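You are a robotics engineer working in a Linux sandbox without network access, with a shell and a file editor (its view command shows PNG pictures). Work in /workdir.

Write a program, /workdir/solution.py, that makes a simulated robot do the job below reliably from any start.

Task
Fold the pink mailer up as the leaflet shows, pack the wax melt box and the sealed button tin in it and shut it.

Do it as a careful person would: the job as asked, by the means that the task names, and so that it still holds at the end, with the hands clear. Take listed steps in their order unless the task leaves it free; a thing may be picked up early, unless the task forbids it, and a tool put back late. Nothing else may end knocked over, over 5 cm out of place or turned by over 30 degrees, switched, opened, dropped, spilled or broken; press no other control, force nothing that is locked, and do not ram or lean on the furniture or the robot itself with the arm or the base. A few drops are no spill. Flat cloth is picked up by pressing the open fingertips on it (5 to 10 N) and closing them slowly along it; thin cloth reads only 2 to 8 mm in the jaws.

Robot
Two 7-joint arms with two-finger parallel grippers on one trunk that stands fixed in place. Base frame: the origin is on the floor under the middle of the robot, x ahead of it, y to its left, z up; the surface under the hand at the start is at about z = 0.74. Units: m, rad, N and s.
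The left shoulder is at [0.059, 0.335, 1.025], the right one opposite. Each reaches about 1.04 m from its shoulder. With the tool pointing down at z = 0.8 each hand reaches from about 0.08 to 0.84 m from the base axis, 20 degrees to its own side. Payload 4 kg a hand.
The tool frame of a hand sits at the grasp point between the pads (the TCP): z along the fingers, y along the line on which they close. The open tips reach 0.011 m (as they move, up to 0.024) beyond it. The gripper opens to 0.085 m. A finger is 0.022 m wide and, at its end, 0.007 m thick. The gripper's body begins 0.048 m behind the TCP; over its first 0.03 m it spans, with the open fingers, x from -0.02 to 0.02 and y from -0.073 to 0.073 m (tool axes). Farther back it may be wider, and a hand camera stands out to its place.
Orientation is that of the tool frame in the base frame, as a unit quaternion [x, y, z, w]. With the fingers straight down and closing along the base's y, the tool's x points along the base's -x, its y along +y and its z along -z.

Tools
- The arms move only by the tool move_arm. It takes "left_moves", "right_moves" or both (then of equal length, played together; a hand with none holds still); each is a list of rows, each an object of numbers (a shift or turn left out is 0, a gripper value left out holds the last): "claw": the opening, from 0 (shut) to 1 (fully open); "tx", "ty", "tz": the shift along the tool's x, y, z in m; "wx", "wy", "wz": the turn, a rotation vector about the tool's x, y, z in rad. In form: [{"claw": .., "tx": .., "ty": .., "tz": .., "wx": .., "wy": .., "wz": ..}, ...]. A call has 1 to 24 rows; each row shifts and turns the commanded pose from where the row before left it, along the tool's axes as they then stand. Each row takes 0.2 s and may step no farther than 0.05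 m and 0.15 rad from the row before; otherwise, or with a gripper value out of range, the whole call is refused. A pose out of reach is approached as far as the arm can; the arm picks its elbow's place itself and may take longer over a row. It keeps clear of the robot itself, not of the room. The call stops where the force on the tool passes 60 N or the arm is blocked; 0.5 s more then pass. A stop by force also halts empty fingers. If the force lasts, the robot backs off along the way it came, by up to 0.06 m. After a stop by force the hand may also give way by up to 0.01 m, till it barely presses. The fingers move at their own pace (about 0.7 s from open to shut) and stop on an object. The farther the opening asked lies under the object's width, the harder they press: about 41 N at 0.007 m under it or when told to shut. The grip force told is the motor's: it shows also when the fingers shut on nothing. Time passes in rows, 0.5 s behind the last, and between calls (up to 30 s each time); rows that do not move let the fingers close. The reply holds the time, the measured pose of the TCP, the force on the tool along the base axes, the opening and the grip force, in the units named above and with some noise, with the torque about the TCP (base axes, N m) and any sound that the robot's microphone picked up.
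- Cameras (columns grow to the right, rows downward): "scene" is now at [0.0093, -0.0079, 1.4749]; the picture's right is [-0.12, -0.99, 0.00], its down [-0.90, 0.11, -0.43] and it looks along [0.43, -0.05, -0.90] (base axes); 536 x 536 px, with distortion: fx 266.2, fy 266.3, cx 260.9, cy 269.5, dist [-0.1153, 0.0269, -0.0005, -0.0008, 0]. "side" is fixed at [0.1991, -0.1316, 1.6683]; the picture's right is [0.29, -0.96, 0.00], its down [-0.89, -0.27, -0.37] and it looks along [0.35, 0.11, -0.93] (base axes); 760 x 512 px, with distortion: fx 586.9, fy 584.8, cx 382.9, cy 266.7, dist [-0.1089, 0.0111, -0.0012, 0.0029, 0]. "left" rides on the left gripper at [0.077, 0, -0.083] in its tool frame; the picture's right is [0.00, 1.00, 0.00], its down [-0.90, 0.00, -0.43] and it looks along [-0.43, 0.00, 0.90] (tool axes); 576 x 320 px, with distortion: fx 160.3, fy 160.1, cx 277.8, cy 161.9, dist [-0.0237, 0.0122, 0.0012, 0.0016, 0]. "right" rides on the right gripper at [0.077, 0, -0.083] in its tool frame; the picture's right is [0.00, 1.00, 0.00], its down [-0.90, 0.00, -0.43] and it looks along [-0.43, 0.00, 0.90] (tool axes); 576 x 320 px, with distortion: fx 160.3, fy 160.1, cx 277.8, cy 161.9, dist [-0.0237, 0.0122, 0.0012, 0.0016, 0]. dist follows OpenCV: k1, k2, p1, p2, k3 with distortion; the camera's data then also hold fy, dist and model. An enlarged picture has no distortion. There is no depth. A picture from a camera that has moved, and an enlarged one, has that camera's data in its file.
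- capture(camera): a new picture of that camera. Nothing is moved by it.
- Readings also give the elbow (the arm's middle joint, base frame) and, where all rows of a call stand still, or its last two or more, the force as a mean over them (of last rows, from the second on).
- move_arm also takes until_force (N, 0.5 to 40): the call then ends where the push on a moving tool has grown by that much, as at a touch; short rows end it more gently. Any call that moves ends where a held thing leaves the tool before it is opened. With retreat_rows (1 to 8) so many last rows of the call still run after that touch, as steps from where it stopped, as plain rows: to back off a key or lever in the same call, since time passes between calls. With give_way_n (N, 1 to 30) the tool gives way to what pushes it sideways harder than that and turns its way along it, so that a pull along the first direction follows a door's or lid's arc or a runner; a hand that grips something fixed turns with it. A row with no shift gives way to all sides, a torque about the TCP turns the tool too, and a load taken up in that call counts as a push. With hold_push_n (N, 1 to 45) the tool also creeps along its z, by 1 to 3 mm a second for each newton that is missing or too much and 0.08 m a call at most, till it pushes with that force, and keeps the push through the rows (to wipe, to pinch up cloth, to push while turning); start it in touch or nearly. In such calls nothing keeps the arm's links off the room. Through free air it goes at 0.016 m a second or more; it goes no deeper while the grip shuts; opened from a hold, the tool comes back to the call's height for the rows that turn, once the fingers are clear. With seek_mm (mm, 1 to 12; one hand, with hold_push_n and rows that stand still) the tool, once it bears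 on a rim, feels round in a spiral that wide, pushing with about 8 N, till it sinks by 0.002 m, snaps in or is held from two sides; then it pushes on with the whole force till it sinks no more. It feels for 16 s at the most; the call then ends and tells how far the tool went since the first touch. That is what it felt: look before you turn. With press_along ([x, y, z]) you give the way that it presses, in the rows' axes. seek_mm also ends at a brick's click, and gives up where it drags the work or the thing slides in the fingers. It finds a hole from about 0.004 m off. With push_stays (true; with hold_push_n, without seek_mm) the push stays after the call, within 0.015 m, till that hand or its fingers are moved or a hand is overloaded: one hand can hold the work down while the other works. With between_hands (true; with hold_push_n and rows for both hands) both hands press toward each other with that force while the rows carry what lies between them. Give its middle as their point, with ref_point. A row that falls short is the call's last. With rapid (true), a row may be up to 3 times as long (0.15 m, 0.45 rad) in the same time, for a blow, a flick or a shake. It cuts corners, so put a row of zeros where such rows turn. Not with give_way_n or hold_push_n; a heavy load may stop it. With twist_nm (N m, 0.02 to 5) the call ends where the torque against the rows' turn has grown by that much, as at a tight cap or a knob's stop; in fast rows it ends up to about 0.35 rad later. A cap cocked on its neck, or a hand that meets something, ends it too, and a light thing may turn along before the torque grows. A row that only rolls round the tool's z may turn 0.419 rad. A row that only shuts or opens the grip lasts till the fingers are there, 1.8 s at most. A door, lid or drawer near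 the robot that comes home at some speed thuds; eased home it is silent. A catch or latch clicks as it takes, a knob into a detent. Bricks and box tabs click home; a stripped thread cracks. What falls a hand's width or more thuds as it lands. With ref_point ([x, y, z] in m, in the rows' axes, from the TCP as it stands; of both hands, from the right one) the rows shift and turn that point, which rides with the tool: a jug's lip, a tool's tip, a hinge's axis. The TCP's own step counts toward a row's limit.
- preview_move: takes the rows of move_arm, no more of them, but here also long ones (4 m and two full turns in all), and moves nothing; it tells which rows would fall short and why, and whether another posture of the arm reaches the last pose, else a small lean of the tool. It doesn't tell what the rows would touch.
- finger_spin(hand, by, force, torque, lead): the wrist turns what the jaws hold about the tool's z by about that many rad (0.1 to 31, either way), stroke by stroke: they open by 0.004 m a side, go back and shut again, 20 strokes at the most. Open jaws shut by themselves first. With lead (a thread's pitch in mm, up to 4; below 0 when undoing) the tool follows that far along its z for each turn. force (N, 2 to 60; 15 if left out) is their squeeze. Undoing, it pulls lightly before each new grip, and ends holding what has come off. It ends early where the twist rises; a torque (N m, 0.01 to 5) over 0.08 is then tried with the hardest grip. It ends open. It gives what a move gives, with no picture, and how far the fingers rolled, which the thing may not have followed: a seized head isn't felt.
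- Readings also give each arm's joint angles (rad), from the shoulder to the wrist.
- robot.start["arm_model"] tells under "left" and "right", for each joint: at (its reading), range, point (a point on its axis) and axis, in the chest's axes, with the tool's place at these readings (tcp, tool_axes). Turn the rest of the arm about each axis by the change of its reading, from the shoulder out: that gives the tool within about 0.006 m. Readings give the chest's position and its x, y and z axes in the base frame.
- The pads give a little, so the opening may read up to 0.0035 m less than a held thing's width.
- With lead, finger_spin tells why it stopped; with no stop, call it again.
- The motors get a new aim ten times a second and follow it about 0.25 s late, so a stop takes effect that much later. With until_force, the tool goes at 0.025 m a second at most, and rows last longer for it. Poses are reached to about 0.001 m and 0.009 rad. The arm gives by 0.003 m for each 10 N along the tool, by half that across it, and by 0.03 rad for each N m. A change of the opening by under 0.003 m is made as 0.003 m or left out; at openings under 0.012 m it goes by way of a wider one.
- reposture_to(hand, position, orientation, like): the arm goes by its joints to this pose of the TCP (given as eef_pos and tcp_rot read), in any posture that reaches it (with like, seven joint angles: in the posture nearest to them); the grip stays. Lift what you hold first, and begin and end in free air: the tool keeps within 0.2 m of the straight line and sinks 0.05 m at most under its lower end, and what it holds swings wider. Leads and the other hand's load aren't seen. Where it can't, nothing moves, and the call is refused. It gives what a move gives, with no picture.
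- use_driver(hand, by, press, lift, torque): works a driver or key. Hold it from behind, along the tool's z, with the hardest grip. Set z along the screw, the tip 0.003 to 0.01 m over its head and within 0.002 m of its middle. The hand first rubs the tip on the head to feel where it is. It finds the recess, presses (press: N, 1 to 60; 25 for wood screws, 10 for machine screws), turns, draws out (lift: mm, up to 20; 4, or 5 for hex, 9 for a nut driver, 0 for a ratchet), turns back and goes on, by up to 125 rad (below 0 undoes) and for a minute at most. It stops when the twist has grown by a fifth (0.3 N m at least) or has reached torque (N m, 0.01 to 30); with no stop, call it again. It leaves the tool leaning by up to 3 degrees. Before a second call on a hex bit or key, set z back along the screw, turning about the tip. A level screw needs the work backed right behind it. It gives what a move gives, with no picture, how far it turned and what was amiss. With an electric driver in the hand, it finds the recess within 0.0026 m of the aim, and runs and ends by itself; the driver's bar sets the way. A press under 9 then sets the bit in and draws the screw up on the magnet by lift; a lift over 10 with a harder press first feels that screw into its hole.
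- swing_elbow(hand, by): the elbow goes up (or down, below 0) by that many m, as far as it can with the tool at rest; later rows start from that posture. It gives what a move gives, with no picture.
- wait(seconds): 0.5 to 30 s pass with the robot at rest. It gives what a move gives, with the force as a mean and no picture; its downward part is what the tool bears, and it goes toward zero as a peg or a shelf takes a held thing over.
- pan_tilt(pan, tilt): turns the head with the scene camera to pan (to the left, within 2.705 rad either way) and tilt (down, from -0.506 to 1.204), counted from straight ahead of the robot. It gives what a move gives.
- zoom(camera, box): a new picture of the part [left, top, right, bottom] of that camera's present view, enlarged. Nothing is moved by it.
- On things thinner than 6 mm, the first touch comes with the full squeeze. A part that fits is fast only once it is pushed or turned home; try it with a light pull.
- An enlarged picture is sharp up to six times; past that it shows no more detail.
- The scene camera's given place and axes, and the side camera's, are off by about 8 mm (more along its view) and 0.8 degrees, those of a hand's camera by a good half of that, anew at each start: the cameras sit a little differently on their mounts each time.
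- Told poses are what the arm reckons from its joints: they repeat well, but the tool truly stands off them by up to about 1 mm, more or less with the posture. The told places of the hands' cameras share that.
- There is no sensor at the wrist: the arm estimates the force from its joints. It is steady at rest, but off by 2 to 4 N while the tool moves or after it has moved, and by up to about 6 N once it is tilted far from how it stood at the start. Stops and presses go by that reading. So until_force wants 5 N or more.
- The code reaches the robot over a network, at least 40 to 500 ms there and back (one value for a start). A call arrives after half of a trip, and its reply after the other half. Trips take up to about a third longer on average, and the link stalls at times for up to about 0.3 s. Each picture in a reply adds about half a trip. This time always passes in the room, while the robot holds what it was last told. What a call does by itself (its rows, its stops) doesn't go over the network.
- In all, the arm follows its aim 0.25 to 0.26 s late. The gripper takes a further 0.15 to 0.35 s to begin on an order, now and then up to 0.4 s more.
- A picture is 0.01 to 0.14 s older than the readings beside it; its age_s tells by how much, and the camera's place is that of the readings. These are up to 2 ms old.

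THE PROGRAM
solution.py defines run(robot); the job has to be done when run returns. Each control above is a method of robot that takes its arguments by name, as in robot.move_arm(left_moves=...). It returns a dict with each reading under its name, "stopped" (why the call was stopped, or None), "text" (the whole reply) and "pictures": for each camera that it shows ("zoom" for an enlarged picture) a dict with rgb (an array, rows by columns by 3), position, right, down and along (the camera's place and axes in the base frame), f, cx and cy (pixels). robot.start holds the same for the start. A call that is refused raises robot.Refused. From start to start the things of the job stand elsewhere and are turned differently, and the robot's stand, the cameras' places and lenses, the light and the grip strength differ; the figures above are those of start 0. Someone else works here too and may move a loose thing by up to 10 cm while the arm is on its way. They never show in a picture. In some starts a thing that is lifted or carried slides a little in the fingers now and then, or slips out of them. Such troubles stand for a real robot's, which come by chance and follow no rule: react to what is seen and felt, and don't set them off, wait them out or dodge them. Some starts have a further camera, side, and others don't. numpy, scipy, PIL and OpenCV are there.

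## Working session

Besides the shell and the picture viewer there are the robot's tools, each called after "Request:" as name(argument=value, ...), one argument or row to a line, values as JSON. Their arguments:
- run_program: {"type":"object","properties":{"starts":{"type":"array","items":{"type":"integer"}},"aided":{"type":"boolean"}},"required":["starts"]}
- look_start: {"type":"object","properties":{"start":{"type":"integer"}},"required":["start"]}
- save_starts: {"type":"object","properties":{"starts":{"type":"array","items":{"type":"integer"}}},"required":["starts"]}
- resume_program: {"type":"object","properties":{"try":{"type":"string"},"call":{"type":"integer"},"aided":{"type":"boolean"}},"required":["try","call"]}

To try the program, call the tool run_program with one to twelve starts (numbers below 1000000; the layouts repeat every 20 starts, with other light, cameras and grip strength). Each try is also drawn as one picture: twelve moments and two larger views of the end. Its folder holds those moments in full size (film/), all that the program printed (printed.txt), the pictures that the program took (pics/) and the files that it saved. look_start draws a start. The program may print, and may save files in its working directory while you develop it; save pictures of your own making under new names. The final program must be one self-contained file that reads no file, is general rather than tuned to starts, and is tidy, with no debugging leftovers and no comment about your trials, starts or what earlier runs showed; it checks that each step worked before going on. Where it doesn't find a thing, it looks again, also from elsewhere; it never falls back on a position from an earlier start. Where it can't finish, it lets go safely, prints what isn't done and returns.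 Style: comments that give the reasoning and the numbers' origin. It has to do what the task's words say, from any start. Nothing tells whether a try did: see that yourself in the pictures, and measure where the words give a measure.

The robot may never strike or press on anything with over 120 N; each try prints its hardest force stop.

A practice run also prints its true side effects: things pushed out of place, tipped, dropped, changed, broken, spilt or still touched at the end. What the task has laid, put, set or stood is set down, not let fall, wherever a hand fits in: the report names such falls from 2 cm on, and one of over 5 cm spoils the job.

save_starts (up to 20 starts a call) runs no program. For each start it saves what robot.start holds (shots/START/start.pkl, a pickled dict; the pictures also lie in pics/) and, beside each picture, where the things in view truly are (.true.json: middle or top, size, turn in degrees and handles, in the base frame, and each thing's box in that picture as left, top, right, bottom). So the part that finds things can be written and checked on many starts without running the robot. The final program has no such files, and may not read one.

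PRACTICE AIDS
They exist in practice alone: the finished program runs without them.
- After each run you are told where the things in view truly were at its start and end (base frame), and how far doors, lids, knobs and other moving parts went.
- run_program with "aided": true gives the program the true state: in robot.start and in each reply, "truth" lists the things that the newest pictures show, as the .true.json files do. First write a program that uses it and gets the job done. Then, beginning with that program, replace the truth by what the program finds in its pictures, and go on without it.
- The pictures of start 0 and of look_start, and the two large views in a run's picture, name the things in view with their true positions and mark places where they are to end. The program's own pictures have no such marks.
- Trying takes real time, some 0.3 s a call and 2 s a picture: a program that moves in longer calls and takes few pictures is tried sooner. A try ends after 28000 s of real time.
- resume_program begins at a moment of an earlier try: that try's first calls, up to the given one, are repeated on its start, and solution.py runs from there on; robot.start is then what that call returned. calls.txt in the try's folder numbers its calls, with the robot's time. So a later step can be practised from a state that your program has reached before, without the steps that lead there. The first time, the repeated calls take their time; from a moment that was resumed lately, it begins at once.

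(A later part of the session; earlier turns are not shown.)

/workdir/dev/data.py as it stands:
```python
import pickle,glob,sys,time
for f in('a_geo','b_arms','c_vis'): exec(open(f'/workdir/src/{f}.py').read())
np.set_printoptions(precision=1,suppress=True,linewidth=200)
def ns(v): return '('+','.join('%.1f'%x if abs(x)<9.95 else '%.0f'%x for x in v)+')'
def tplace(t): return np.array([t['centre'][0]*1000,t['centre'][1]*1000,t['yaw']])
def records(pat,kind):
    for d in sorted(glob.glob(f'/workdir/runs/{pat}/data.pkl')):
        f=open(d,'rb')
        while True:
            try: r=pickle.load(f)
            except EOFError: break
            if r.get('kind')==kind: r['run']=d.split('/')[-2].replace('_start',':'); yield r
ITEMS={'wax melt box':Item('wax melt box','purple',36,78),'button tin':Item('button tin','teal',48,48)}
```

```bash
cd /workdir; sed -n 330,770p src/d_job.py
```

```text
            self.move(side, [pose([150, FRONT, 170], down(0, 40)), HOLD @ shift(z=-60), HOLD], 50)
            self.arms.grip(side, 0)
            self.check_pinch(side, 'front wall')
            self.let_go()
            self.holder = side
            return None
        for _ in range(3):
            # A wall that has sprung back is taken as it leans, then set upright.
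            leaning = about(rot(x=.7 * (90 - self.folds['front'])), [0, FRONT, MID]) @ HOLD
            self.move(side, leaning @ shift(z=-90), 50)
            if not self.measure([side]):
                break
        self.move(side, [leaning @ shift(z=-45), leaning])
        self.arms.grip(side, 0)
        self.holder = side
        self.check_pinch(side, 'front wall')
        self.move(side, HOLD)
        self.folds['front'] = 90
        return None

    def let_go(self):
        if self.holder:
            side, self.holder = self.holder, None
            self.arms.grip(side, 50)
            self.arms.back_out(side, 60)
            self.move(side, pose([170, FRONT, 180], down(0, 30)))
            self.retire(side)

    def begin(self, side):
        """Free that hand for a fold while the other holds the mailer."""
        self.hold(-side)
        self.retire(side)

    def slide(self, goal):
        """Slide the held mailer over the table."""
        self.arms.go({self.holder: self.in_room(mirror(HOLD, self.holder), goal)}, step=20, turn=4)
        self.set_place(goal)

    # ---- folding
    # Creases spring back by almost half of the angle that they were bent to, so each is bent well beyond its place.

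    def front_wall(self):
        """The left hand holds the floor down; a right fingertip lifts the wall's edge and bends it over."""
        x, spread = 30, rot(x=-20) @ down(90)

        def rim(angle, inward=0):
            return np.array([x, FRONT - (WALL - inward) * cos(angle), MID + (WALL - inward) * sin(angle)])

        def on_edge(angle, inward, dz=0):
            return tips(rim(angle, inward) + (0, -6.5, dz - 2.2), down(180))

        def under_rim(angle):
            return tips(rim(angle), down(-90), offset=(-11, 0, -14))

        def on_face(angle, radius=53):
            point = [x, FRONT - radius * cos(angle) - MID * sin(angle), MID + radius * sin(angle) - MID * cos(angle)]
            return tips(point, rot(x=np.interp(angle, [90, 140], [0, 15])) @ down(-90), offset=(-11, 0, 0))

        def on_floor(z, y=12):
            return tips([-10, y, z], spread, 85)

        self.retire(*HAND)
        self.arms.go({LEFT: [tips([-10, 12, 200], down(0), 85), on_floor(100)], RIGHT: shift(100, -30) @ on_edge(0, -6, 200)},
                     grip={LEFT: 85, RIGHT: 0})
        if self.measure([LEFT, RIGHT], front=(0, 88)):
            raise Failed('the blank has been moved')
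        flat = self.folds['front'] < 25
        self.move(RIGHT, on_edge(0, -6, 50))
        self.arms.go({LEFT: on_floor(9), RIGHT: on_edge(0, -6, 10 if flat else 50)})
        # The arms give by 1 mm for 1.9 N: this presses with some 35 N, and the second move trims it to that.
        self.arms.go({LEFT: shift(-2) @ on_floor(-16, 5), RIGHT: on_edge(0, -6, -1.5 if flat else 50)}, step=6)
        self.arms.go({LEFT: shift(*.55 * (self.arms.force(LEFT) - (0, 4, 35))) @ self.arms.aim(LEFT)}, step=8)
        if flat:
            # Pushed end on, the card's edge sticks to the finger and rides up with it.
            self.move(RIGHT, on_edge(0, 7, -.7), step=4)
            self.move(RIGHT, [on_edge(angle, 7) for angle in span(0, 60, 3)])
        self.move(RIGHT, [tips([x, -128, 52], down(180)), tips([x, -128, 52], down(-90)), tips([x, -128, 22], down(-90))]
                  + [under_rim(35)])
        self.move(RIGHT, [under_rim(angle) for angle in span(35, 80, 15)])
        self.move(RIGHT, [on_face(angle) for angle in (90, *span(90, 140, 8))], step=10, dwell=8)
        self.move(RIGHT, [on_face(100), shift(0, -50, 20) @ on_face(90), shift(100, -50, 150) @ on_face(90)], step=25)
        self.arms.go({LEFT: [on_floor(9), on_floor(120)]}, step=20)
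        self.folds['front'] = 76
        self.move(RIGHT, READY)
        self.measure([LEFT], front=(0, 100))
        if self.folds['front'] < 50:
            raise Failed('the front wall has not stayed up')

    def back_wall(self):
        """Tip the blank by its front wall until the right hand can pinch the lid, and swing the lid over."""
        self.begin(RIGHT)
        begin = max(0, self.folds.get('back', 0))
        self.folds.setdefault('lid', 0)

        def carried(angle):
            # Once the lid has risen clear of the leaflet, the hands take the mailer on to the bench.
            tip = about(rot(y=-np.interp(angle, [0, 48], [18, 0])), [-110, 0, 0])
            share = np.interp(angle, [max(48, begin), max(96, begin + 30)], [0, 1])
            return inv(self.arms.frame) @ between(self.place, self.bench, share) @ tip

        def holder(angle):
            # The front wall is rolled out of the lid's way toward the end.
            return about(rot(x=np.interp(angle, [0, 48, 90, 150], [8, 0, 0, 25])), [0, FRONT, MID]) @ mirror(HOLD, LEFT)

        def on_lid(angle, lid):
            return panel_frames({'back': angle, 'lid': lid})['lid'] @ pose([104, 172, MID], EDGEWISE)

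        grasp = carried(begin) @ on_lid(begin, self.folds['lid'])
        self.move(RIGHT, [tips([250, 50, 220], down(180)), tips([250, 130, 200], down(90, 30)), grasp @ shift(z=-75)], 50)
        self.arms.go({LEFT: carried(begin) @ holder(begin)}, turn=4)
        self.move(RIGHT, grasp, step=20)
        self.arms.grip(RIGHT, 0)
        self.check_pinch(RIGHT, 'lid')
        # The lid is bent back on the way, so that it passes over the front wall and later stays open.
        angles = span(begin, 150, 8)
        lids = np.interp(angles, [max(56, begin), 150], [self.folds['lid'], -50])
        self.arms.go({LEFT: [carried(angle) @ holder(angle) for angle in angles],
                      RIGHT: [carried(angle) @ on_lid(angle, lid) for angle, lid in zip(angles, lids)]}, step=20)
        self.set_place(self.bench)
        self.folds.update({'back': 86, 'lid': -27, 'left back ear': -31, 'right back ear': -31})
        self.check_pinch(RIGHT, 'lid')
        for depth in (8, 14, 20):
            self.move(RIGHT, shift(0, -.3 * depth, -.95 * depth) @ on_lid(150, -50), step=4)
            if self.arms.force(RIGHT)[2] > 27:
                break
        self.arms.wait(10)  # a crease that is held takes a little more set
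        self.move(RIGHT, on_lid(150, -50))
        self.arms.grip(RIGHT, 25)
        shares = span(0, 1, 1 / 6)
        self.arms.go({LEFT: [holder(150 - 60 * share) for share in shares],
                      RIGHT: [on_lid(150 - 56 * share, -50 + 25 * share) for share in shares]})
        self.arms.grip(RIGHT, 55)
        self.arms.back_out(RIGHT, 80)
        self.inspect_side(RIGHT, back=(0, 110))
        if self.folds['back'] < 72:
            raise Failed('the back wall has not stayed up')

    def inspect_side(self, side, **ranges):
        """Measure from above that side of the box, where its walls and ears show against the table."""
        self.check_pinch(-side, 'front wall')
        self.move(side, [tips([230, 20, 120], down(180, 40)), tips([160, 0, 75], down(180, 40))], 0)
        self.measure([side], **ranges)

    def ears(self, side):
        """Sweep both ears of one side in with the closed fingertips, almost flat onto their walls.

        That leaves them at about 87 degrees. At under 80 their lower edges jam the side wall as it rises.
        """
        self.begin(side)
        back, front = (f'{HAND[side]} {end} ear' for end in ('back', 'front'))

        def at(x, y, z=15, yaw=0):
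            return tips([x, y, z], rot(z=yaw) @ down(-90, 50))

        self.move(side, at(204, 50, 90), 0)
        if self.folds.get(back, 0) < 55:
            self.move(side, [at(204, 97, 90), at(174, 97, 25), at(122, 97)])
            self.move(side, [at(126, 72), at(126, 52)], step=12)
        self.move(side, [at(116, 36), at(104, 24), at(92, 21, yaw=-10), at(74, 24, yaw=-15), at(50, 36, yaw=-15)],
                  step=12, dwell=2)
        self.move(side, [at(79, 15, yaw=-10), at(124, 10, 20)])
        if self.folds.get(front, 0) < 55:
            self.move(side, [at(174, 0, 30), at(174, -76, 25), at(126, -76)])
            self.move(side, at(126, -52), step=12)
        self.move(side, [at(116, -36), at(104, -24), at(95, -21.6), at(70, -23, yaw=6), at(51, -33, yaw=12)],
                  step=12, dwell=2)
        self.move(side, [at(75, -20, yaw=5), at(124, -15, 20), at(194, 0, 75)])
        self.folds.update({back: 87, front: 87})
        self.inspect_side(side, back=(60, 110), **{back: (-40, 120), front: (-40, 120)})
        if min(self.folds[back], self.folds[front]) < 55:
            raise Failed('an ear has not stayed in')

    def nudge(self, side):
        """Push the back wall upright: the side walls only lock between walls that stand within 5 degrees."""
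        def at(x, y, z=36):
            return tips([x, y, z], down(180, 75))

        self.move(side, [at(190, 95, 50), at(70, 95)], 0)
        self.move(side, at(70, 61), step=10, dwell=3)
        self.move(side, [at(70, 85), at(190, 85, 50)])

    def side_wall(self, side):
        """Lift a side strip, roll it over the ears between the jaws and press its tabs into the floor."""
        outer, top, inner = (f'{HAND[side]} {part}' for part in ('outer', 'top', 'inner'))
        if self.folds.get(outer, 90) < 25:
            self.ears(side)  # a wall that was tried and did not rise has been jammed by an ear
        self.begin(side)
        if side == LEFT:
            self.nudge(side)

        def tipped(angle):
            return mirror(about(rot(y=-angle), [-100, 0, 0]) @ mirror(HOLD, LEFT), side)

        def finger(point, opening=0, edge=0):  # the upper finger's pad, or its outer edge, at a point
            return mirror(tips(point, down(-90, 55), opening, (0, opening / 2 + edge, 0)), side)

        def under_strip(angle, radius):
            # Lifted near its end, the strip bends at all three creases in these proportions.
            frames = panel_frames({'right outer': angle, 'right top': .34 * angle, 'right inner': .26 * angle})
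            return apply(frames['right inner'], (165 + radius, 0, 0))

        def jaws(lean, z, opening=44, x=95.5):  # the outer finger's pad at x
            return tips([x, 0, z], down(-90, lean), opening, (0, -opening / 2, 0))

        self.arms.go({side: finger([280, 0, 60])}, grip={side: 0})
        self.arms.go({side: finger([260, 0, 28]), -side: tipped(14)})
        self.arms.go({side: finger([198, 0, 24])})
        self.arms.go({side: [finger([200, 0, 38])] + [finger(under_strip(angle, 42), edge=6.2) for angle in range(24, 65, 8)],
                      -side: [tipped(7), tipped(0)]}, step=20)
        self.arms.go({side: finger(under_strip(64, 36), 44, 6.2)}, grip={side: 44}, dwell=3)
        self.move(side, [jaws(55, 54, x=108), jaws(50, 54)], step=10)
        self.move(side, [jaws(35, 52), jaws(20, 48)], step=10, turn=5)
        self.move(side, [jaws(5, 40), jaws(0, 31)], step=10, turn=5)
        self.arms.clicks = 0
        for opening in (36, 28, 20, 13):
            self.move(side, jaws(0, 30, opening), opening, dwell=2)
        for _ in range(3):
            # Three layers of card are 9.4 mm thick.
            self.move(side, jaws(0, 30, 9.4, 94.7), 7, dwell=3)
            self.arms.wait(1)
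            self.move(side, jaws(0, 14, 9.4, 94.7), step=3)
            self.move(side, jaws(0, 21, 9.4, 94.7), step=6)
            if self.arms.clicks >= 2:  # one for each tab
                break
            self.arms.grip(side, 16)
        self.arms.grip(side, 30)
        self.arms.back_out(side, 90)
        self.folds.update({outer: 90, top: 82, inner: 98, f'{HAND[side]} front ear': 90, f'{HAND[side]} back ear': 90})
        self.inspect_side(side, back=(70, 110), **{outer: (2, 94)})
        if self.folds[outer] < 78:
            raise Failed(f'the {HAND[side]} wall has not locked')

    # ---- packing

    def in_box(self, place):
        return np.all(np.abs(self.local(place)[0, :2]) < (76, 42))

    def pack(self, item, x):
        """Put an item on the box's floor at x."""
        self.let_go()
        self.find_items(item)
        self.measure()
        side = RIGHT if self.local(item.place)[0, 0] > 0 else LEFT
        if not self.in_box(item.place):
            self.make_way(item, side)
            self.bring(item, side, x)
        self.look_in(item, side)
        if item is self.wax and self.local(item.footprint(item.place))[:, 0].max() > -19:
            self.push_aside(item, side)
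            self.look_in(item, side)
        self.move(side, READY)

    def make_way(self, item, side):
        """If the raised lid is in the way of the hand, slide the box off over the table where it lay flat."""
        if self.free_grasp(item, side) is not None:
            return
        goals = [self.bench + (dx, side * dy, 0) for dy in range(0, 131, 10) for dx in (0, -20, -40)]
        clear = (goal for goal in goals if self.free_grasp(item, side, goal + (6, -6 * side, 0)) is not None)
        self.hold(side)
        self.slide(next(clear, goals[-1]))
        self.let_go()
        self.measure()

    def bring(self, item, side, x):
        def over(x, y, z):
            return tips([x, y, z], down(-90), item.width)

        azimuth = self.pick(item, side)
        way = self.round_the_lid(side, self.local(item.place)[0], azimuth, CARRY_HEIGHT, item.width)[::-1]
        # Low all the way, and over the wall with only 10 mm to spare, so that a slip is no long fall.
        way += [over(side * 180, -10, CARRY_HEIGHT), over(side * 150, -10, WALL + 18), over(x, -6, WALL + 18), over(x, 0, 55)]
        self.arms.go({side: way}, carrying=True)
        self.set_down(side, item, (x, 0), -90, CARD)
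        self.arms.go({side: over(x, 0, 60)})

    def look_in(self, item, side):
        self.move(side, tips([0, 5, 115], down(-90)), 70)
        self.measure([side])
        place = item.find(self.hand_view(side), self.place, 130, CARD)
        if place is None or not self.in_box(place):
            raise Failed(f'the {item.name} is not to be seen in the box')
        item.place = place

    def push_aside(self, item, side):
        """The open hand is too wide to set an item by a wall; closed fingers push it over to make room for the next."""
        x, y, _ = self.local(item.place)[0]

        def finger(x, z):
            return tips([x, np.clip(y, -15, 15), z], down(-90))

        behind = min(50, self.local(item.footprint(item.place))[:, 0].max() + 14)
        self.arms.go({side: finger(behind, 100)}, grip={side: 0}, dwell=4)
        self.arms.go({side: finger(behind, 30)})
        if not self.arms.go({side: finger(behind, 12)}, touch=8):
            self.arms.go({side: [finger(-18, 12), finger(-8, 12)]}, step=10)
        self.arms.back_out(side, 70)

    # ---- shutting

    def flap(self):
        """Pinch the tuck flap from the side and crease it."""
        self.begin(RIGHT)
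        self.slide(self.bench)
        self.inspect_side(RIGHT, flap=(0, 80))
        lid, begin = self.folds['lid'], self.folds['flap']

        def pinch(angle):
            return lid_frame(lid, angle) @ pose([74, 246, MID], EDGEWISE)

        self.move(RIGHT, [tips([230, 20, 120], down(180, 40)), shift(130) @ pinch(begin), shift(70) @ pinch(begin), pinch(begin)], 70)
        self.arms.grip(RIGHT, 0)
        self.check_pinch(RIGHT, 'flap')
        self.move(RIGHT, [pinch(angle) for angle in span(begin, 110, 8)], dwell=2)
        self.check_pinch(RIGHT, 'flap')
        self.move(RIGHT, [pinch(angle) for angle in span(110, 62, 8)])
        self.arms.grip(RIGHT, 30)
        self.arms.back_out(RIGHT, 110)
        self.folds['flap'] = 58

    def wing(self, side):
        """Fold a wing onto the lid between the jaws; it springs back to about a right angle."""
        self.begin(side)
        name, lid = f'{HAND[side]} wing', lid_frame(self.folds['lid'])

        def jaws(x, before, opening=42):  # the front pad that far before the lid
            return lid @ tips([x, 177, MID + before], EDGEWISE, opening, (0, -opening / 2, 0))

        self.move(side, [jaws(190, -30), jaws(120, -30)], 42)
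        self.move(side, [jaws(120, 5), jaws(114, 22), jaws(102, 37), jaws(85, 39), jaws(50, 37)], step=12)
        self.move(side, jaws(48, 5.5, 7), 7, dwell=4)
        self.move(side, jaws(48, 40, 55), 55, dwell=2)
        self.move(side, jaws(190, 40, 55))
        self.folds[name] = 94
        self.inspect_side(side, flap=(0, 90), **{name: (0, 120)})
        if self.folds[name] < 65:
            raise Failed(f'the {name} has not stayed folded')

    def shut(self):
        """The left hand holds the box down by a wall; the right curls the flap in behind the front wall and presses."""
        self.begin(LEFT)

        def on_wall(z, x=89.5):
            return tips([x, 0, z], down(180, 84), 70, (-11, 0, 0))

        def on_card(lid, flap, radius):
            return apply(lid_frame(lid, flap), [15, FLAP + radius, 0])

        def on_flap(lid, flap, radius, tilt=0):  # the finger nearer the robot on the flap's outer face
            return tips(on_card(lid, flap, radius), rot(x=tilt) @ down(180, 20), 48, (-11, -24, 0))

        def astride(lid, flap, radius):  # and the other finger, 48 mm away, on the lid
            corner = MID * np.tan(np.radians(flap / 2))
            arm = radius + corner
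            behind = np.sqrt(48 ** 2 - (arm * sin(flap)) ** 2) - arm * cos(flap) - corner
            _, y, z = on_card(lid, 0, -behind) - on_card(lid, flap, radius)
            return on_flap(lid, flap, radius, np.degrees(np.arctan2(z, y)))

        def on_lid(lid, behind, tilt=0, dz=0):  # the far finger on the lid, the near one clear of the box
            return tips(on_card(lid, 0, -behind) + (0, 0, dz), rot(x=tilt) @ down(180, 20), 72, (-11, 36, 0))

        self.move(LEFT, [on_wall(130, 190), on_wall(90), on_wall(74)], 70)
        self.move(LEFT, on_wall(52), step=5)  # 15 mm under the wall's top: about 27 N
        self.let_go()
        start = (self.folds['lid'], self.folds['flap'], 30)
        behind = shift(y=12) @ on_flap(*start)
        self.move(RIGHT, [shift(160, -100, 50) @ behind, shift(160, 0, 40) @ behind, shift(0, 10, 30) @ behind, behind], 48)
        self.move(RIGHT, [on_flap(*values) for values in np.linspace(start, (34, 72, 33), 12)])
        self.move(RIGHT, [astride(*values) for values in np.linspace((38, 74, 34), (47, 122, 37), 10)])
        self.move(RIGHT, [astride(lid, 122, 37) for lid in span(47, 66, 3)])
        self.move(RIGHT, on_lid(66, 50, 12), 72, dwell=3)
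        self.move(RIGHT, [on_lid(*values) for values in np.linspace((68, 50, 12), (90, 44, 0), 8)])
        self.move(RIGHT, on_lid(90, 44, dz=-7), step=4)  # about 9 N
        self.move(RIGHT, [on_lid(90, 44, dz=10), on_lid(90, 44, dz=100)], step=15)
        self.move(LEFT, [on_wall(92), on_wall(172, 190)])
        self.folds.update(lid=90, flap=89)
        self.arms.wait(3)
        self.arms.go({side: mirror(tips([190, 0, 75], down(180, 40)), side) for side in HAND}, grip={side: 0 for side in HAND})
        self.measure(list(HAND), lid=(-30, 94), flap=(30, 94))
        if self.folds['lid'] < 84 or self.folds['flap'] < 78:
            raise Failed('the lid has not stayed shut')
        self.retire(*HAND)

    # ---- the order of things, and what happens when a step fails

    def steps(self):
        """In the leaflet's order."""
        return [('find the mailer and the items', self.survey),
                ('lay the blank out', self.lay_out),
                ('fold the front wall', self.front_wall),
                ('fold the back wall', self.back_wall),
                ('fold the right ears', lambda: self.ears(RIGHT)),
                ('fold the left ears', lambda: self.ears(LEFT)),
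                ('lock the left wall', lambda: self.side_wall(LEFT)),
                ('lock the right wall', lambda: self.side_wall(RIGHT)),
                ('pack the wax melt box', lambda: self.pack(self.wax, -20)),
                ('pack the button tin', lambda: self.pack(self.tin, 19)),
                ('crease the flap', self.flap),
                ('fold the right wing', lambda: self.wing(RIGHT)),
                ('fold the left wing', lambda: self.wing(LEFT)),
                ('shut the lid', self.shut)]

    def withdraw(self):
        """Set down what is carried, open the jaws, and back both hands out the way their fingers point."""
        arms = self.arms
        for side in HAND:
            arms.command[side] = arms.measured(side)
        if self.carried:
            arms.go({self.carried: shift(z=-arms.aim(self.carried)[2, 3]) @ arms.aim(self.carried)}, touch=8)
        for side in sorted(HAND, key=lambda side: side == self.holder):
            arms.grip(side, min(85, arms.opening(side) + 20))
            if arms.aim(side)[2, 3] < 240:
                arms.back_out(side, 70)
                arms.go({side: shift(z=max(0, 240 - arms.aim(side)[2, 3])) @ arms.aim(side)})
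        self.holder = self.carried = None
        self.retire(*HAND)

    def attempt(self, title, step):
        for _ in range(4):
            try:
                step()
                return True
            except (Failed, self.robot.Refused) as trouble:
                print(f'{title}: {trouble}')
                if isinstance(trouble, Slipped):
                    self.carried = None
            try:
                self.withdraw()
            except (Failed, self.robot.Refused) as trouble:
                print(f'backing off: {trouble}')
        return False


def run(robot):
    job = Job(robot)
    steps = job.steps()
    for index, (title, step) in enumerate(steps):
        if not job.attempt(title, step):
            print('Not done:', ', '.join(title for title, _ in steps[index:]))
            return
    print('The mailer is folded, packed and shut.')
```

```bash
cd /workdir; cat src/c_vis.py; cat dev/ctl.py dev/ik.py
```

```text
# ---------------------------------------------------------------- seeing

def sample(image, pixels):
    """Values of an image at an array of (column, row) positions; 0 outside it."""
    flat = np.asarray(pixels, np.float32).reshape(-1, 2)
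    count = len(flat)
    grid = np.pad(flat, ((0, 1024 - count % 1024), (0, 0))).reshape(-1, 1024, 2)
    values = cv2.remap(np.asarray(image, np.float32), grid[..., 0], grid[..., 1], cv2.INTER_LINEAR)
    return values.ravel()[:count].reshape(np.shape(pixels)[:-1])


def fill(image, outline, value=1):
    cv2.fillPoly(image, [np.round(np.multiply(outline, 16)).astype(np.int32)], value, shift=4)


def disc(radius):
    return cv2.getStructuringElement(cv2.MORPH_ELLIPSE, (2 * radius + 1,) * 2)


RIMS = [along_outline(panel[3], 5) for panel in PANELS.values()]
RIM_PANEL = np.concatenate([np.full(len(rim[0]), i) for i, rim in enumerate(RIMS)])
RIM_POINTS, RIM_DIRECTIONS = (np.vstack(part) for part in zip(*RIMS))
# Corners and points between them, since the lenses bend straight edges.
OUTLINES = [np.linspace(panel[3], np.roll(panel[3], -1, 0), 3, endpoint=False, axis=1).reshape(-1, 2)
            for panel in PANELS.values()]


def folded(points, panels, place, folds):
    """Points of the flat blank, each on the panel of that index, in the base frame."""
    matrices = (frame(place) @ np.array(list(panel_frames(folds).values())))[panels]
    return np.einsum('nij,nj->ni', matrices[:, :3, :3], points) + matrices[:, :3, 3]


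class View:
    """A picture, sorted by colour, with the means to project into it."""

    def __init__(self, picture, error, limbs=()):
        self.error = error  # the camera's offset on its mount: a shift and a turn, in its own axes
        self.origin = np.multiply(picture['position'], 1000)
        self.axes = np.array([picture['right'], picture['down'], picture['along']])
        self.focal = np.array([picture['f'], picture.get('fy', picture['f'])])
        self.centre = np.array([picture['cx'], picture['cy']]) - .5
        self.lens = picture.get('dist', np.zeros(5))
        # Ratios to green stay the same in light and shade. Measured logarithms, as (red, blue): table
        # (-0.125, 0.055), card (0.31, 0), wax box (0.22, 0.35), tin (under -0.4, 0), wood (over 0.1, under -0.25).
        rgb = cv2.GaussianBlur(picture['rgb'].astype(np.float32), (0, 0), .8) + 4
        red, blue = np.log(rgb[..., 0] / rgb[..., 1]), np.log(rgb[..., 2] / rgb[..., 1])
        lit, glaring = rgb.max(-1) > 55, rgb.max(-1) > 252
        # A camera's colour cast, up to 0.08, is read off the table.
        bluish = lit & ~glaring & (np.abs(red + .125) < .09) & (np.abs(blue - .055) < .1) & (blue - red > .1)
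        if bluish.mean() > .02:
            red -= (np.median(red[bluish]) + .125) * ~glaring
            blue -= (np.median(blue[bluish]) - .055) * ~glaring
        # Black fingers and white arms take on the colour of the light, so whatever they may cover is left out.
        hidden = np.zeros(red.shape, np.uint8)
        for point, radius in limbs:
            depth = (point - self.origin) @ self.axes[2]
            if depth > 2 * radius:
                cv2.circle(hidden, tuple(map(int, self.project(point))), int(radius * self.focal[0] / depth), 1, -1)
        clear = lit & (hidden == 0)
        self.red = red
        self.card = clear & (red > np.where(glaring, .08, .14)) & (np.abs(blue) < .14)
        self.table = lit & (red < -.05) & (red > -.28) & (blue > -.03) & (blue < .2)
        self.colours = {'teal': lit & (red < -.33) & (blue < .2),
                        'purple': (rgb.max(-1) > 25) & (red > .03) & (blue > np.where(lit, .15, .25)),
                        'pale': clear & (rgb.min(-1) > 100) & (red > -.05) & (blue > -.14) & ~self.card}
        # +1 on card, -1 on what is surely not card, 0 where one can't tell.
        self.vote = self.card.astype(np.float32) - (self.table | clear & ~self.card & ((red < .14) | (blue < -.25)))

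    def project(self, points):
        local = ((points - self.origin) @ self.axes.T - self.error[:3]) @ rot(*self.error[3:])
        x, y = np.moveaxis(np.clip(local[..., :2] / np.maximum(local[..., 2:], 1), -3, 3), -1, 0)
        k1, k2, p1, p2, _ = self.lens
        r2 = x * x + y * y
        gain = 1 + k1 * r2 + k2 * r2 * r2
        return np.stack([x * gain + 2 * p1 * x * y + p2 * (r2 + 2 * x * x),
                         y * gain + p1 * (r2 + 2 * y * y) + 2 * p2 * x * y], -1) * self.focal + self.centre

    def silhouette(self, place, folds):
        image = np.zeros(self.red.shape, np.uint8)
        for outline, matrix in zip(OUTLINES, panel_frames(folds).values()):
            for z in (0, CARD):
                fill(image, self.project(apply(frame(place) @ matrix, at_height(outline, z))))
        return image

    def agreement(self, place, folds):
        """Card less background inside the model's silhouette, in square mm at the mailer."""
        pixel = np.linalg.norm(frame(place)[:3, 3] - self.origin) / self.focal[0]
        return float((self.silhouette(place, folds) * self.vote).sum()) * pixel ** 2

    def edges(self, place, folds, reach):
        """Rim points on the model's silhouette, their panels, the card's edge next to each, its normal."""
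        low, high = at_height(RIM_POINTS, 0), at_height(RIM_POINTS, CARD)
        pixels, upper, ahead = (self.project(folded(points, RIM_PANEL, place, folds))
                                for points in (low, high, low + at_height(RIM_DIRECTIONS, 0)))
        normals = (ahead - pixels)[:, ::-1] * (1, -1)
        normals /= np.maximum(np.linalg.norm(normals, axis=1, keepdims=True), 1e-6)
        model = self.silhouette(place, folds)
        normals[sample(model, pixels + 3 * normals) > sample(model, pixels - 3 * normals)] *= -1
        outer = (((upper - pixels) * normals).sum(1) > 0)[:, None]
        points, pixels = np.where(outer, high, low), np.where(outer, upper, pixels)
        on_rim = ((sample(model, pixels + 2 * normals) + sample(model, pixels + 5 * normals) < .1)
                  & (sample(model, pixels - 2 * normals) > .9))
        # The edge is where the colour is half way between card 3 pixels inside and table 3 outside.
        steps = np.arange(-reach - 3, reach + 3.1, .5)
        line = pixels[:, None] + steps[:, None] * normals[:, None]
        red = sample(self.red, line)
        half = (red[:, :-13] + red[:, 13:]) / 2
        before, after = red[:, 6:-7] - half, red[:, 7:-6] - half
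        is_edge = ((sample(self.card, line)[:, :-13] > .9) & (sample(self.table, line)[:, 13:] > .9)
                   & (before > 0) & (after <= 0))
        distance = np.where(is_edge, steps[6:-7] + .5 * before / np.maximum(before - after, 1e-6), 99)
        distance = distance[np.arange(len(distance)), np.abs(distance).argmin(1)]
        good = on_rim & (distance < 99)
        return points[good], RIM_PANEL[good], (pixels + distance[:, None] * normals)[good], normals[good]


def search_mailer(view, place, folds, reach, turn):
    """The place within reach and turn of the given one that lays most of the model on card, and that share."""
    points = panel_points(folds, 30, .12)
    best = (place, -1)
    for reach, turn, step in ((reach, turn, 20), (15, 6, 5)):
        centre = best[0]
        steps = np.arange(-reach, reach + 1, step)
        shifts = at_height(np.stack(np.meshgrid(steps, steps), -1).reshape(-1, 2), 0)
        for yaw in np.arange(-turn, turn + .1, step * .4):
            pixels = view.project(apply(frame(centre + (0, 0, yaw)), points) + shifts[:, None])
            scores = sample(view.vote, pixels).mean(1)
            if scores.max() > best[1]:
                best = (centre + (*shifts[scores.argmax(), :2], yaw), scores.max())
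    return best


def scan_fold(views, place, folds, name, angles):
    """Of the angles at which a crease fits the pictures about equally well, the nearest to the expected one."""
    scores = np.array([sum(view.agreement(place, {**folds, name: angle}) for view in views) for angle in angles])
    # Leaving the expected angle has to be paid for, with 2 square mm a degree.
    return angles[(scores - 2 * np.abs(angles - folds.get(name, 0))).argmax()]


def fit_mailer(views, place, folds, loose=(), errors=()):
    """Fit the place, the loose creases and the cameras' errors to the card's edges.

    Returns the place, the folds and the number of edge points within 1.5 pixels of the model.
    """
    def unpack(x):
        for error, values in zip(errors, x[3 + len(loose):].reshape(-1, 6)):
            error[:] = values
        return x[:3], {**folds, **dict(zip(loose, x[3:]))}

    def misses(x):
        model = unpack(x)
        return np.concatenate([((view.project(folded(points, panels, *model)) - pixels) * normals).sum(1)
                               for view, (points, panels, pixels, normals) in zip(views, edges)])

    def residuals(x):
        miss = misses(x)
        return np.r_[miss / (1 + (3 * miss / reach) ** 2) ** .25, (x - expected) / doubt]

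    x = np.concatenate([place, [folds.get(name, 0) for name in loose], *errors])
    expected = np.r_[x[:3 + len(loose)], np.zeros(6 * len(errors))]
    # The cameras' errors are of the size that the robot's description gives.
    doubt = np.array([10, 10, 5] + [5] * len(loose) + [5, 5, 5, .5, .5, .5] * len(errors))
    for reach in (12, 6, 3):
        edges = [view.edges(*unpack(x), reach) for view in views]
        x = least_squares(residuals, x, x_scale='jac', max_nfev=12).x
    return *unpack(x), int((np.abs(misses(x)) < 1.5).sum())


class Item:
    """A thing to be packed: its measured size, and the part of it that shows its colour."""
    HEIGHT = 17

    def __init__(self, name, colour, width, length):
        self.name, self.colour, self.width, self.length, self.place = name, colour, width, length, None
        self.is_round = width == length
        if self.is_round:  # the tin's label, 41 mm across, on its top
            self.corners = np.array([(20.5 * cos(a), 20.5 * sin(a), self.HEIGHT) for a in range(0, 360, 10)])
        else:
            self.corners = np.array([(x * length / 2, y * width / 2, z)
                                     for x in (-1, 1) for y in (-1, 1) for z in (0, self.HEIGHT)])

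    def footprint(self, place):
        if self.is_round:
            return np.array([place[:2] + self.width / 2 * np.array([cos(a), sin(a)]) for a in range(0, 360, 30)])
        rim = along_outline(np.array([(-1, -1), (1, -1), (1, 1), (-1, 1)]) * (self.length / 2, self.width / 2), 9)[0]
        return apply(frame(place), at_height(rim, 0))[:, :2]

    def find(self, view, centre, reach, floor=0):
        """Its place (x, y, yaw) in the base frame within reach of the centre, or None."""
        cell = max(1, reach / 300)
        steps = np.arange(-reach, reach, cell)
        grid = np.stack(np.meshgrid(steps + centre[0], steps + centre[1]), -1)
        top = TABLE + floor + self.HEIGHT
        # The picture is laid out on the plane of the item's top, where sizes are true.
        pixels = view.project(np.dstack([grid, np.full(grid.shape[:2], top)]))
        coloured, pale = ((sample(view.colours[colour], pixels) > .5).astype(np.uint8) for colour in (self.colour, 'pale'))
        masks = [cv2.morphologyEx(coloured, cv2.MORPH_CLOSE, disc(int(9 / cell)))]
        if not self.is_round:
            # From afar the thin frame round the wax box's white label is lost, so the label is taken in, too.
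            labelled = coloured | pale & (cv2.distanceTransform(1 - coloured, cv2.DIST_L2, 3) < 45 / cell)
            masks.append(cv2.morphologyEx(cv2.morphologyEx(labelled, cv2.MORPH_CLOSE, disc(int(4 / cell))),
                                          cv2.MORPH_OPEN, disc(int(4 / cell))))
        directions = np.array([(cos(a), sin(a)) for a in range(0, 360, 15)])

        def extents(x):
            corners = apply(frame(x[:3]), self.corners + (0, 0, floor))
            rays = corners - view.origin
            seen = view.origin[:2] + rays[:, :2] * (top - view.origin[2]) / rays[:, 2:]
            return (seen @ directions.T).max(0) + x[3]  # x[3]: blur makes the patch larger or smaller all round

        best, least = None, 1
        for contour in (c for mask in masks for c in cv2.findContours(mask, cv2.RETR_EXTERNAL, cv2.CHAIN_APPROX_SIMPLE)[0]):
            hull = cv2.convexHull(grid[contour[:, 0, 1], contour[:, 0, 0]].astype(np.float32))[:, 0]
            if cv2.contourArea(hull) < .3 * self.width * self.length:
                continue
            middle, (first, second), yaw = cv2.minAreaRect(hull)
            found = (hull @ directions.T).max(0)
            fit = least_squares(lambda x: np.r_[extents(x) - found, 1.5 * x[3]], [*middle, yaw + 90 * (first < second), 0])
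            pixel = np.linalg.norm(view.origin - (*middle, top)) / view.focal[0]
            misfit = np.sqrt(np.mean(fit.fun ** 2)) / (1.5 + pixel)
            if misfit < least:
                best, least = fit.x[:3], misfit
        return best


class Room:
    """A map of the table: how far each point is from what stands on it, apart from the job's things."""
    CELL = 4
    CORNER = np.array([100, -600])

    def __init__(self, view, own_points):
        x, y = np.meshgrid(np.arange(225) * self.CELL + self.CORNER[0], np.arange(300) * self.CELL + self.CORNER[1])
        bare = (sample(view.table, view.project(np.dstack([x, y, np.full(x.shape, TABLE)]))) > .5).astype(np.uint8)
        bare = cv2.morphologyEx(bare, cv2.MORPH_OPEN, disc(2))
        _, labels, stats, _ = cv2.connectedComponentsWithStats(bare)
        large = np.isin(labels, 1 + np.flatnonzero(stats[1:, cv2.CC_STAT_AREA] > 300))
        # The table's edges run along the base axes. The blank may hang over its front and right ones.
        self.front = x[0, (large.sum(0) > 15).argmax()]
        self.right = y[(large.sum(1) > 15).argmax(), 0]
        own = np.zeros_like(bare)
        for column, row in np.round(self.cells(own_points)).astype(int):
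            cv2.circle(own, (column, row), 3, 1, -1)
        own = cv2.morphologyEx(own, cv2.MORPH_CLOSE, disc(14))
        free = large | (own > 0) | (x < self.front + 12) | (y < self.right + 12)
        free = cv2.morphologyEx(free.astype(np.uint8), cv2.MORPH_CLOSE, disc(2))
        self.distance = self.CELL * (cv2.distanceTransform(free, cv2.DIST_L2, 5)
                                     - cv2.distanceTransform(1 - free, cv2.DIST_L2, 5))

    def cells(self, points):
        return (np.asarray(points)[..., :2] - self.CORNER) / self.CELL

    def clearance(self, points):
        return sample(self.distance, self.cells(points))

    def nearest_free(self, place, points):
        """The nearest place, turned alike, where the points are clear and the floor panel is on the table."""
        steps = np.arange(-150, 151, 5)
        shifts = np.stack(np.meshgrid(steps, steps), -1).reshape(-1, 2)
        clear = self.clearance(apply(frame(place), points)[:, :2] + shifts[:, None]).min(1)
        lacking = np.maximum(0, 14 - clear) + np.maximum(0, self.front + 85 - place[0] - shifts[:, 0])
        # Giving way toward the robot is preferred to giving way sideways.
        return place + (*shifts[(20 * lacking + np.hypot(shifts[:, 0], 2 * shifts[:, 1])).argmin()], 0)

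exec(open('/workdir/dev/data.py').read()); sys.path.insert(0,'/workdir/dev'); from ik import Arm
ARM={h:Arm(h) for h in('left','right')}; LIM=ARM['right'].lim
REST=np.array([-.4,.48,-.92,1.54,.39,1.31,2.58])
def step(arm,q,p,R,par,n=4):
    W=np.exp(par[:7]); 
    for it in range(n):
        p0,R0,A,Pp=arm.fk(q); e=np.r_[p-p0,.3*Rotation.from_matrix(R@R0.T).as_rotvec()]; J=np.vstack([np.cross(A,p0-Pp).T,.3*A.T])
        Ji=(W[:,None]*J.T)@np.linalg.inv((J*W)@J.T+1e-4*np.eye(6)); u=(q-LIM.mean(1))/(np.ptp(LIM,axis=1)/2)
        g=(-par[7]*u-par[8]*u**7+par[9]*(REST-q))*(it<2)/2
        q=np.clip(q+np.clip(Ji@e+(np.eye(7)-Ji@J)@g,-.3,.3),LIM[:,0],LIM[:,1])
    return q,np.linalg.norm(e)
def predict(h,q,rows,par,trace=None):
    arm=ARM[h]; q=np.array(q); p,R,_,_=arm.fk(q)
    for r in rows:
        p=p+R@[r['tx'],r['ty'],r['tz']]; R=R@Rotation.from_rotvec([r['wx'],r['wy'],r['wz']]).as_matrix(); q,e=step(arm,q,p,R,par,3)
    return q
if __name__=='__main__':
    D=[(h,r['q0'][h],r['args'][h+'_moves'],np.array(r['q1'][h])) for r in records(sys.argv[1],'move') if not r['short'] and not r['stop'] for h in ARM if h+'_moves' in r['args']]
    print(len(D)); np.set_printoptions(precision=3)
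    for d in D:
        if all(abs(v)<1e-6 for r in d[2] for v in r.values()): print('rest',np.array(d[1]),d[3]-d[1])
    D=D[::2]
    f=lambda par:np.concatenate([predict(*d[:3],np.r_[0,par])-d[3] for d in D])
    x=np.zeros(9); e=f(x); print('minnorm',np.sqrt(np.mean(e**2)),np.median(np.abs(e)))
    s=least_squares(f,x,loss='soft_l1',f_scale=.03,max_nfev=8,diff_step=None); e=s.fun; print(s.x,np.sqrt(np.mean(e**2)),np.median(np.abs(e)))
import numpy as np, pickle
from scipy.spatial.transform import Rotation as Rot
S=pickle.load(open('/workdir/shots/0/start.pkl','rb'))
def rod(a,t):
    K=np.array([[0,-a[2],a[1]],[a[2],0,-a[0]],[-a[1],a[0],0]]); return np.eye(3)+np.sin(t)*K+(1-np.cos(t))*K@K
class Arm:
    def __init__(s,h):
        m=S['arm_model'][h]; s.at=np.array(m['at']); s.lim=np.array(m['range']); s.pt=np.array(m['point'])+[0,0,1.025]; s.ax=np.array(m['axis']); s.ax/=np.linalg.norm(s.ax,axis=1)[:,None]
        s.tcp=np.array(m['tcp'])+[0,0,1.025]; s.R=np.array(m['tool_axes']).T; s.q=s.at.copy(); s.lo=s.q.copy(); s.hi=s.q.copy(); s.err=0
    def fk(s,q):
        R=np.eye(3);t=np.zeros(3);A=[];Pp=[]
        for i in range(7):
            A.append(R@s.ax[i]);Pp.append(R@s.pt[i]+t); r=rod(s.ax[i],q[i]-s.at[i]); t=t+R@(s.pt[i]-r@s.pt[i]); R=R@r
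        return R@s.tcp+t,R@s.R,np.array(A),np.array(Pp)
    def track(s,p,R,n=4):
        for _ in range(n):
            p0,R0,A,Pp=s.fk(s.q); e=np.r_[p-p0,.3*Rot.from_matrix(R@R0.T).as_rotvec()]; J=np.vstack([np.cross(A,p0-Pp).T,.3*A.T])
            Ji=J.T@np.linalg.inv(J@J.T+1e-4*np.eye(6)); u=(s.q-s.lim.mean(1))/(np.ptp(s.lim,axis=1)/2)
            g=-.3*u**9; g[2]+=.05*(-.9-s.q[2])
            s.q=np.clip(s.q+np.clip(Ji@e+(np.eye(7)-Ji@J)@g,-.3,.3),s.lim[:,0],s.lim[:,1])
        s.err=max(s.err,np.linalg.norm(e)); s.lo=np.minimum(s.lo,s.q); s.hi=np.maximum(s.hi,s.q)
    def note(s):
        o=''.join(f' j{i+1}={v:.2f}' for i in range(7) for v,l in((s.lo[i],s.lim[i,0]),(s.hi[i],s.lim[i,1])) if abs(v-l)<.2)+(f' ERR{s.err*1000:.0f}' if s.err>.004 else '')
        s.lo=s.q.copy(); s.hi=s.q.copy(); s.err=0; return o
```

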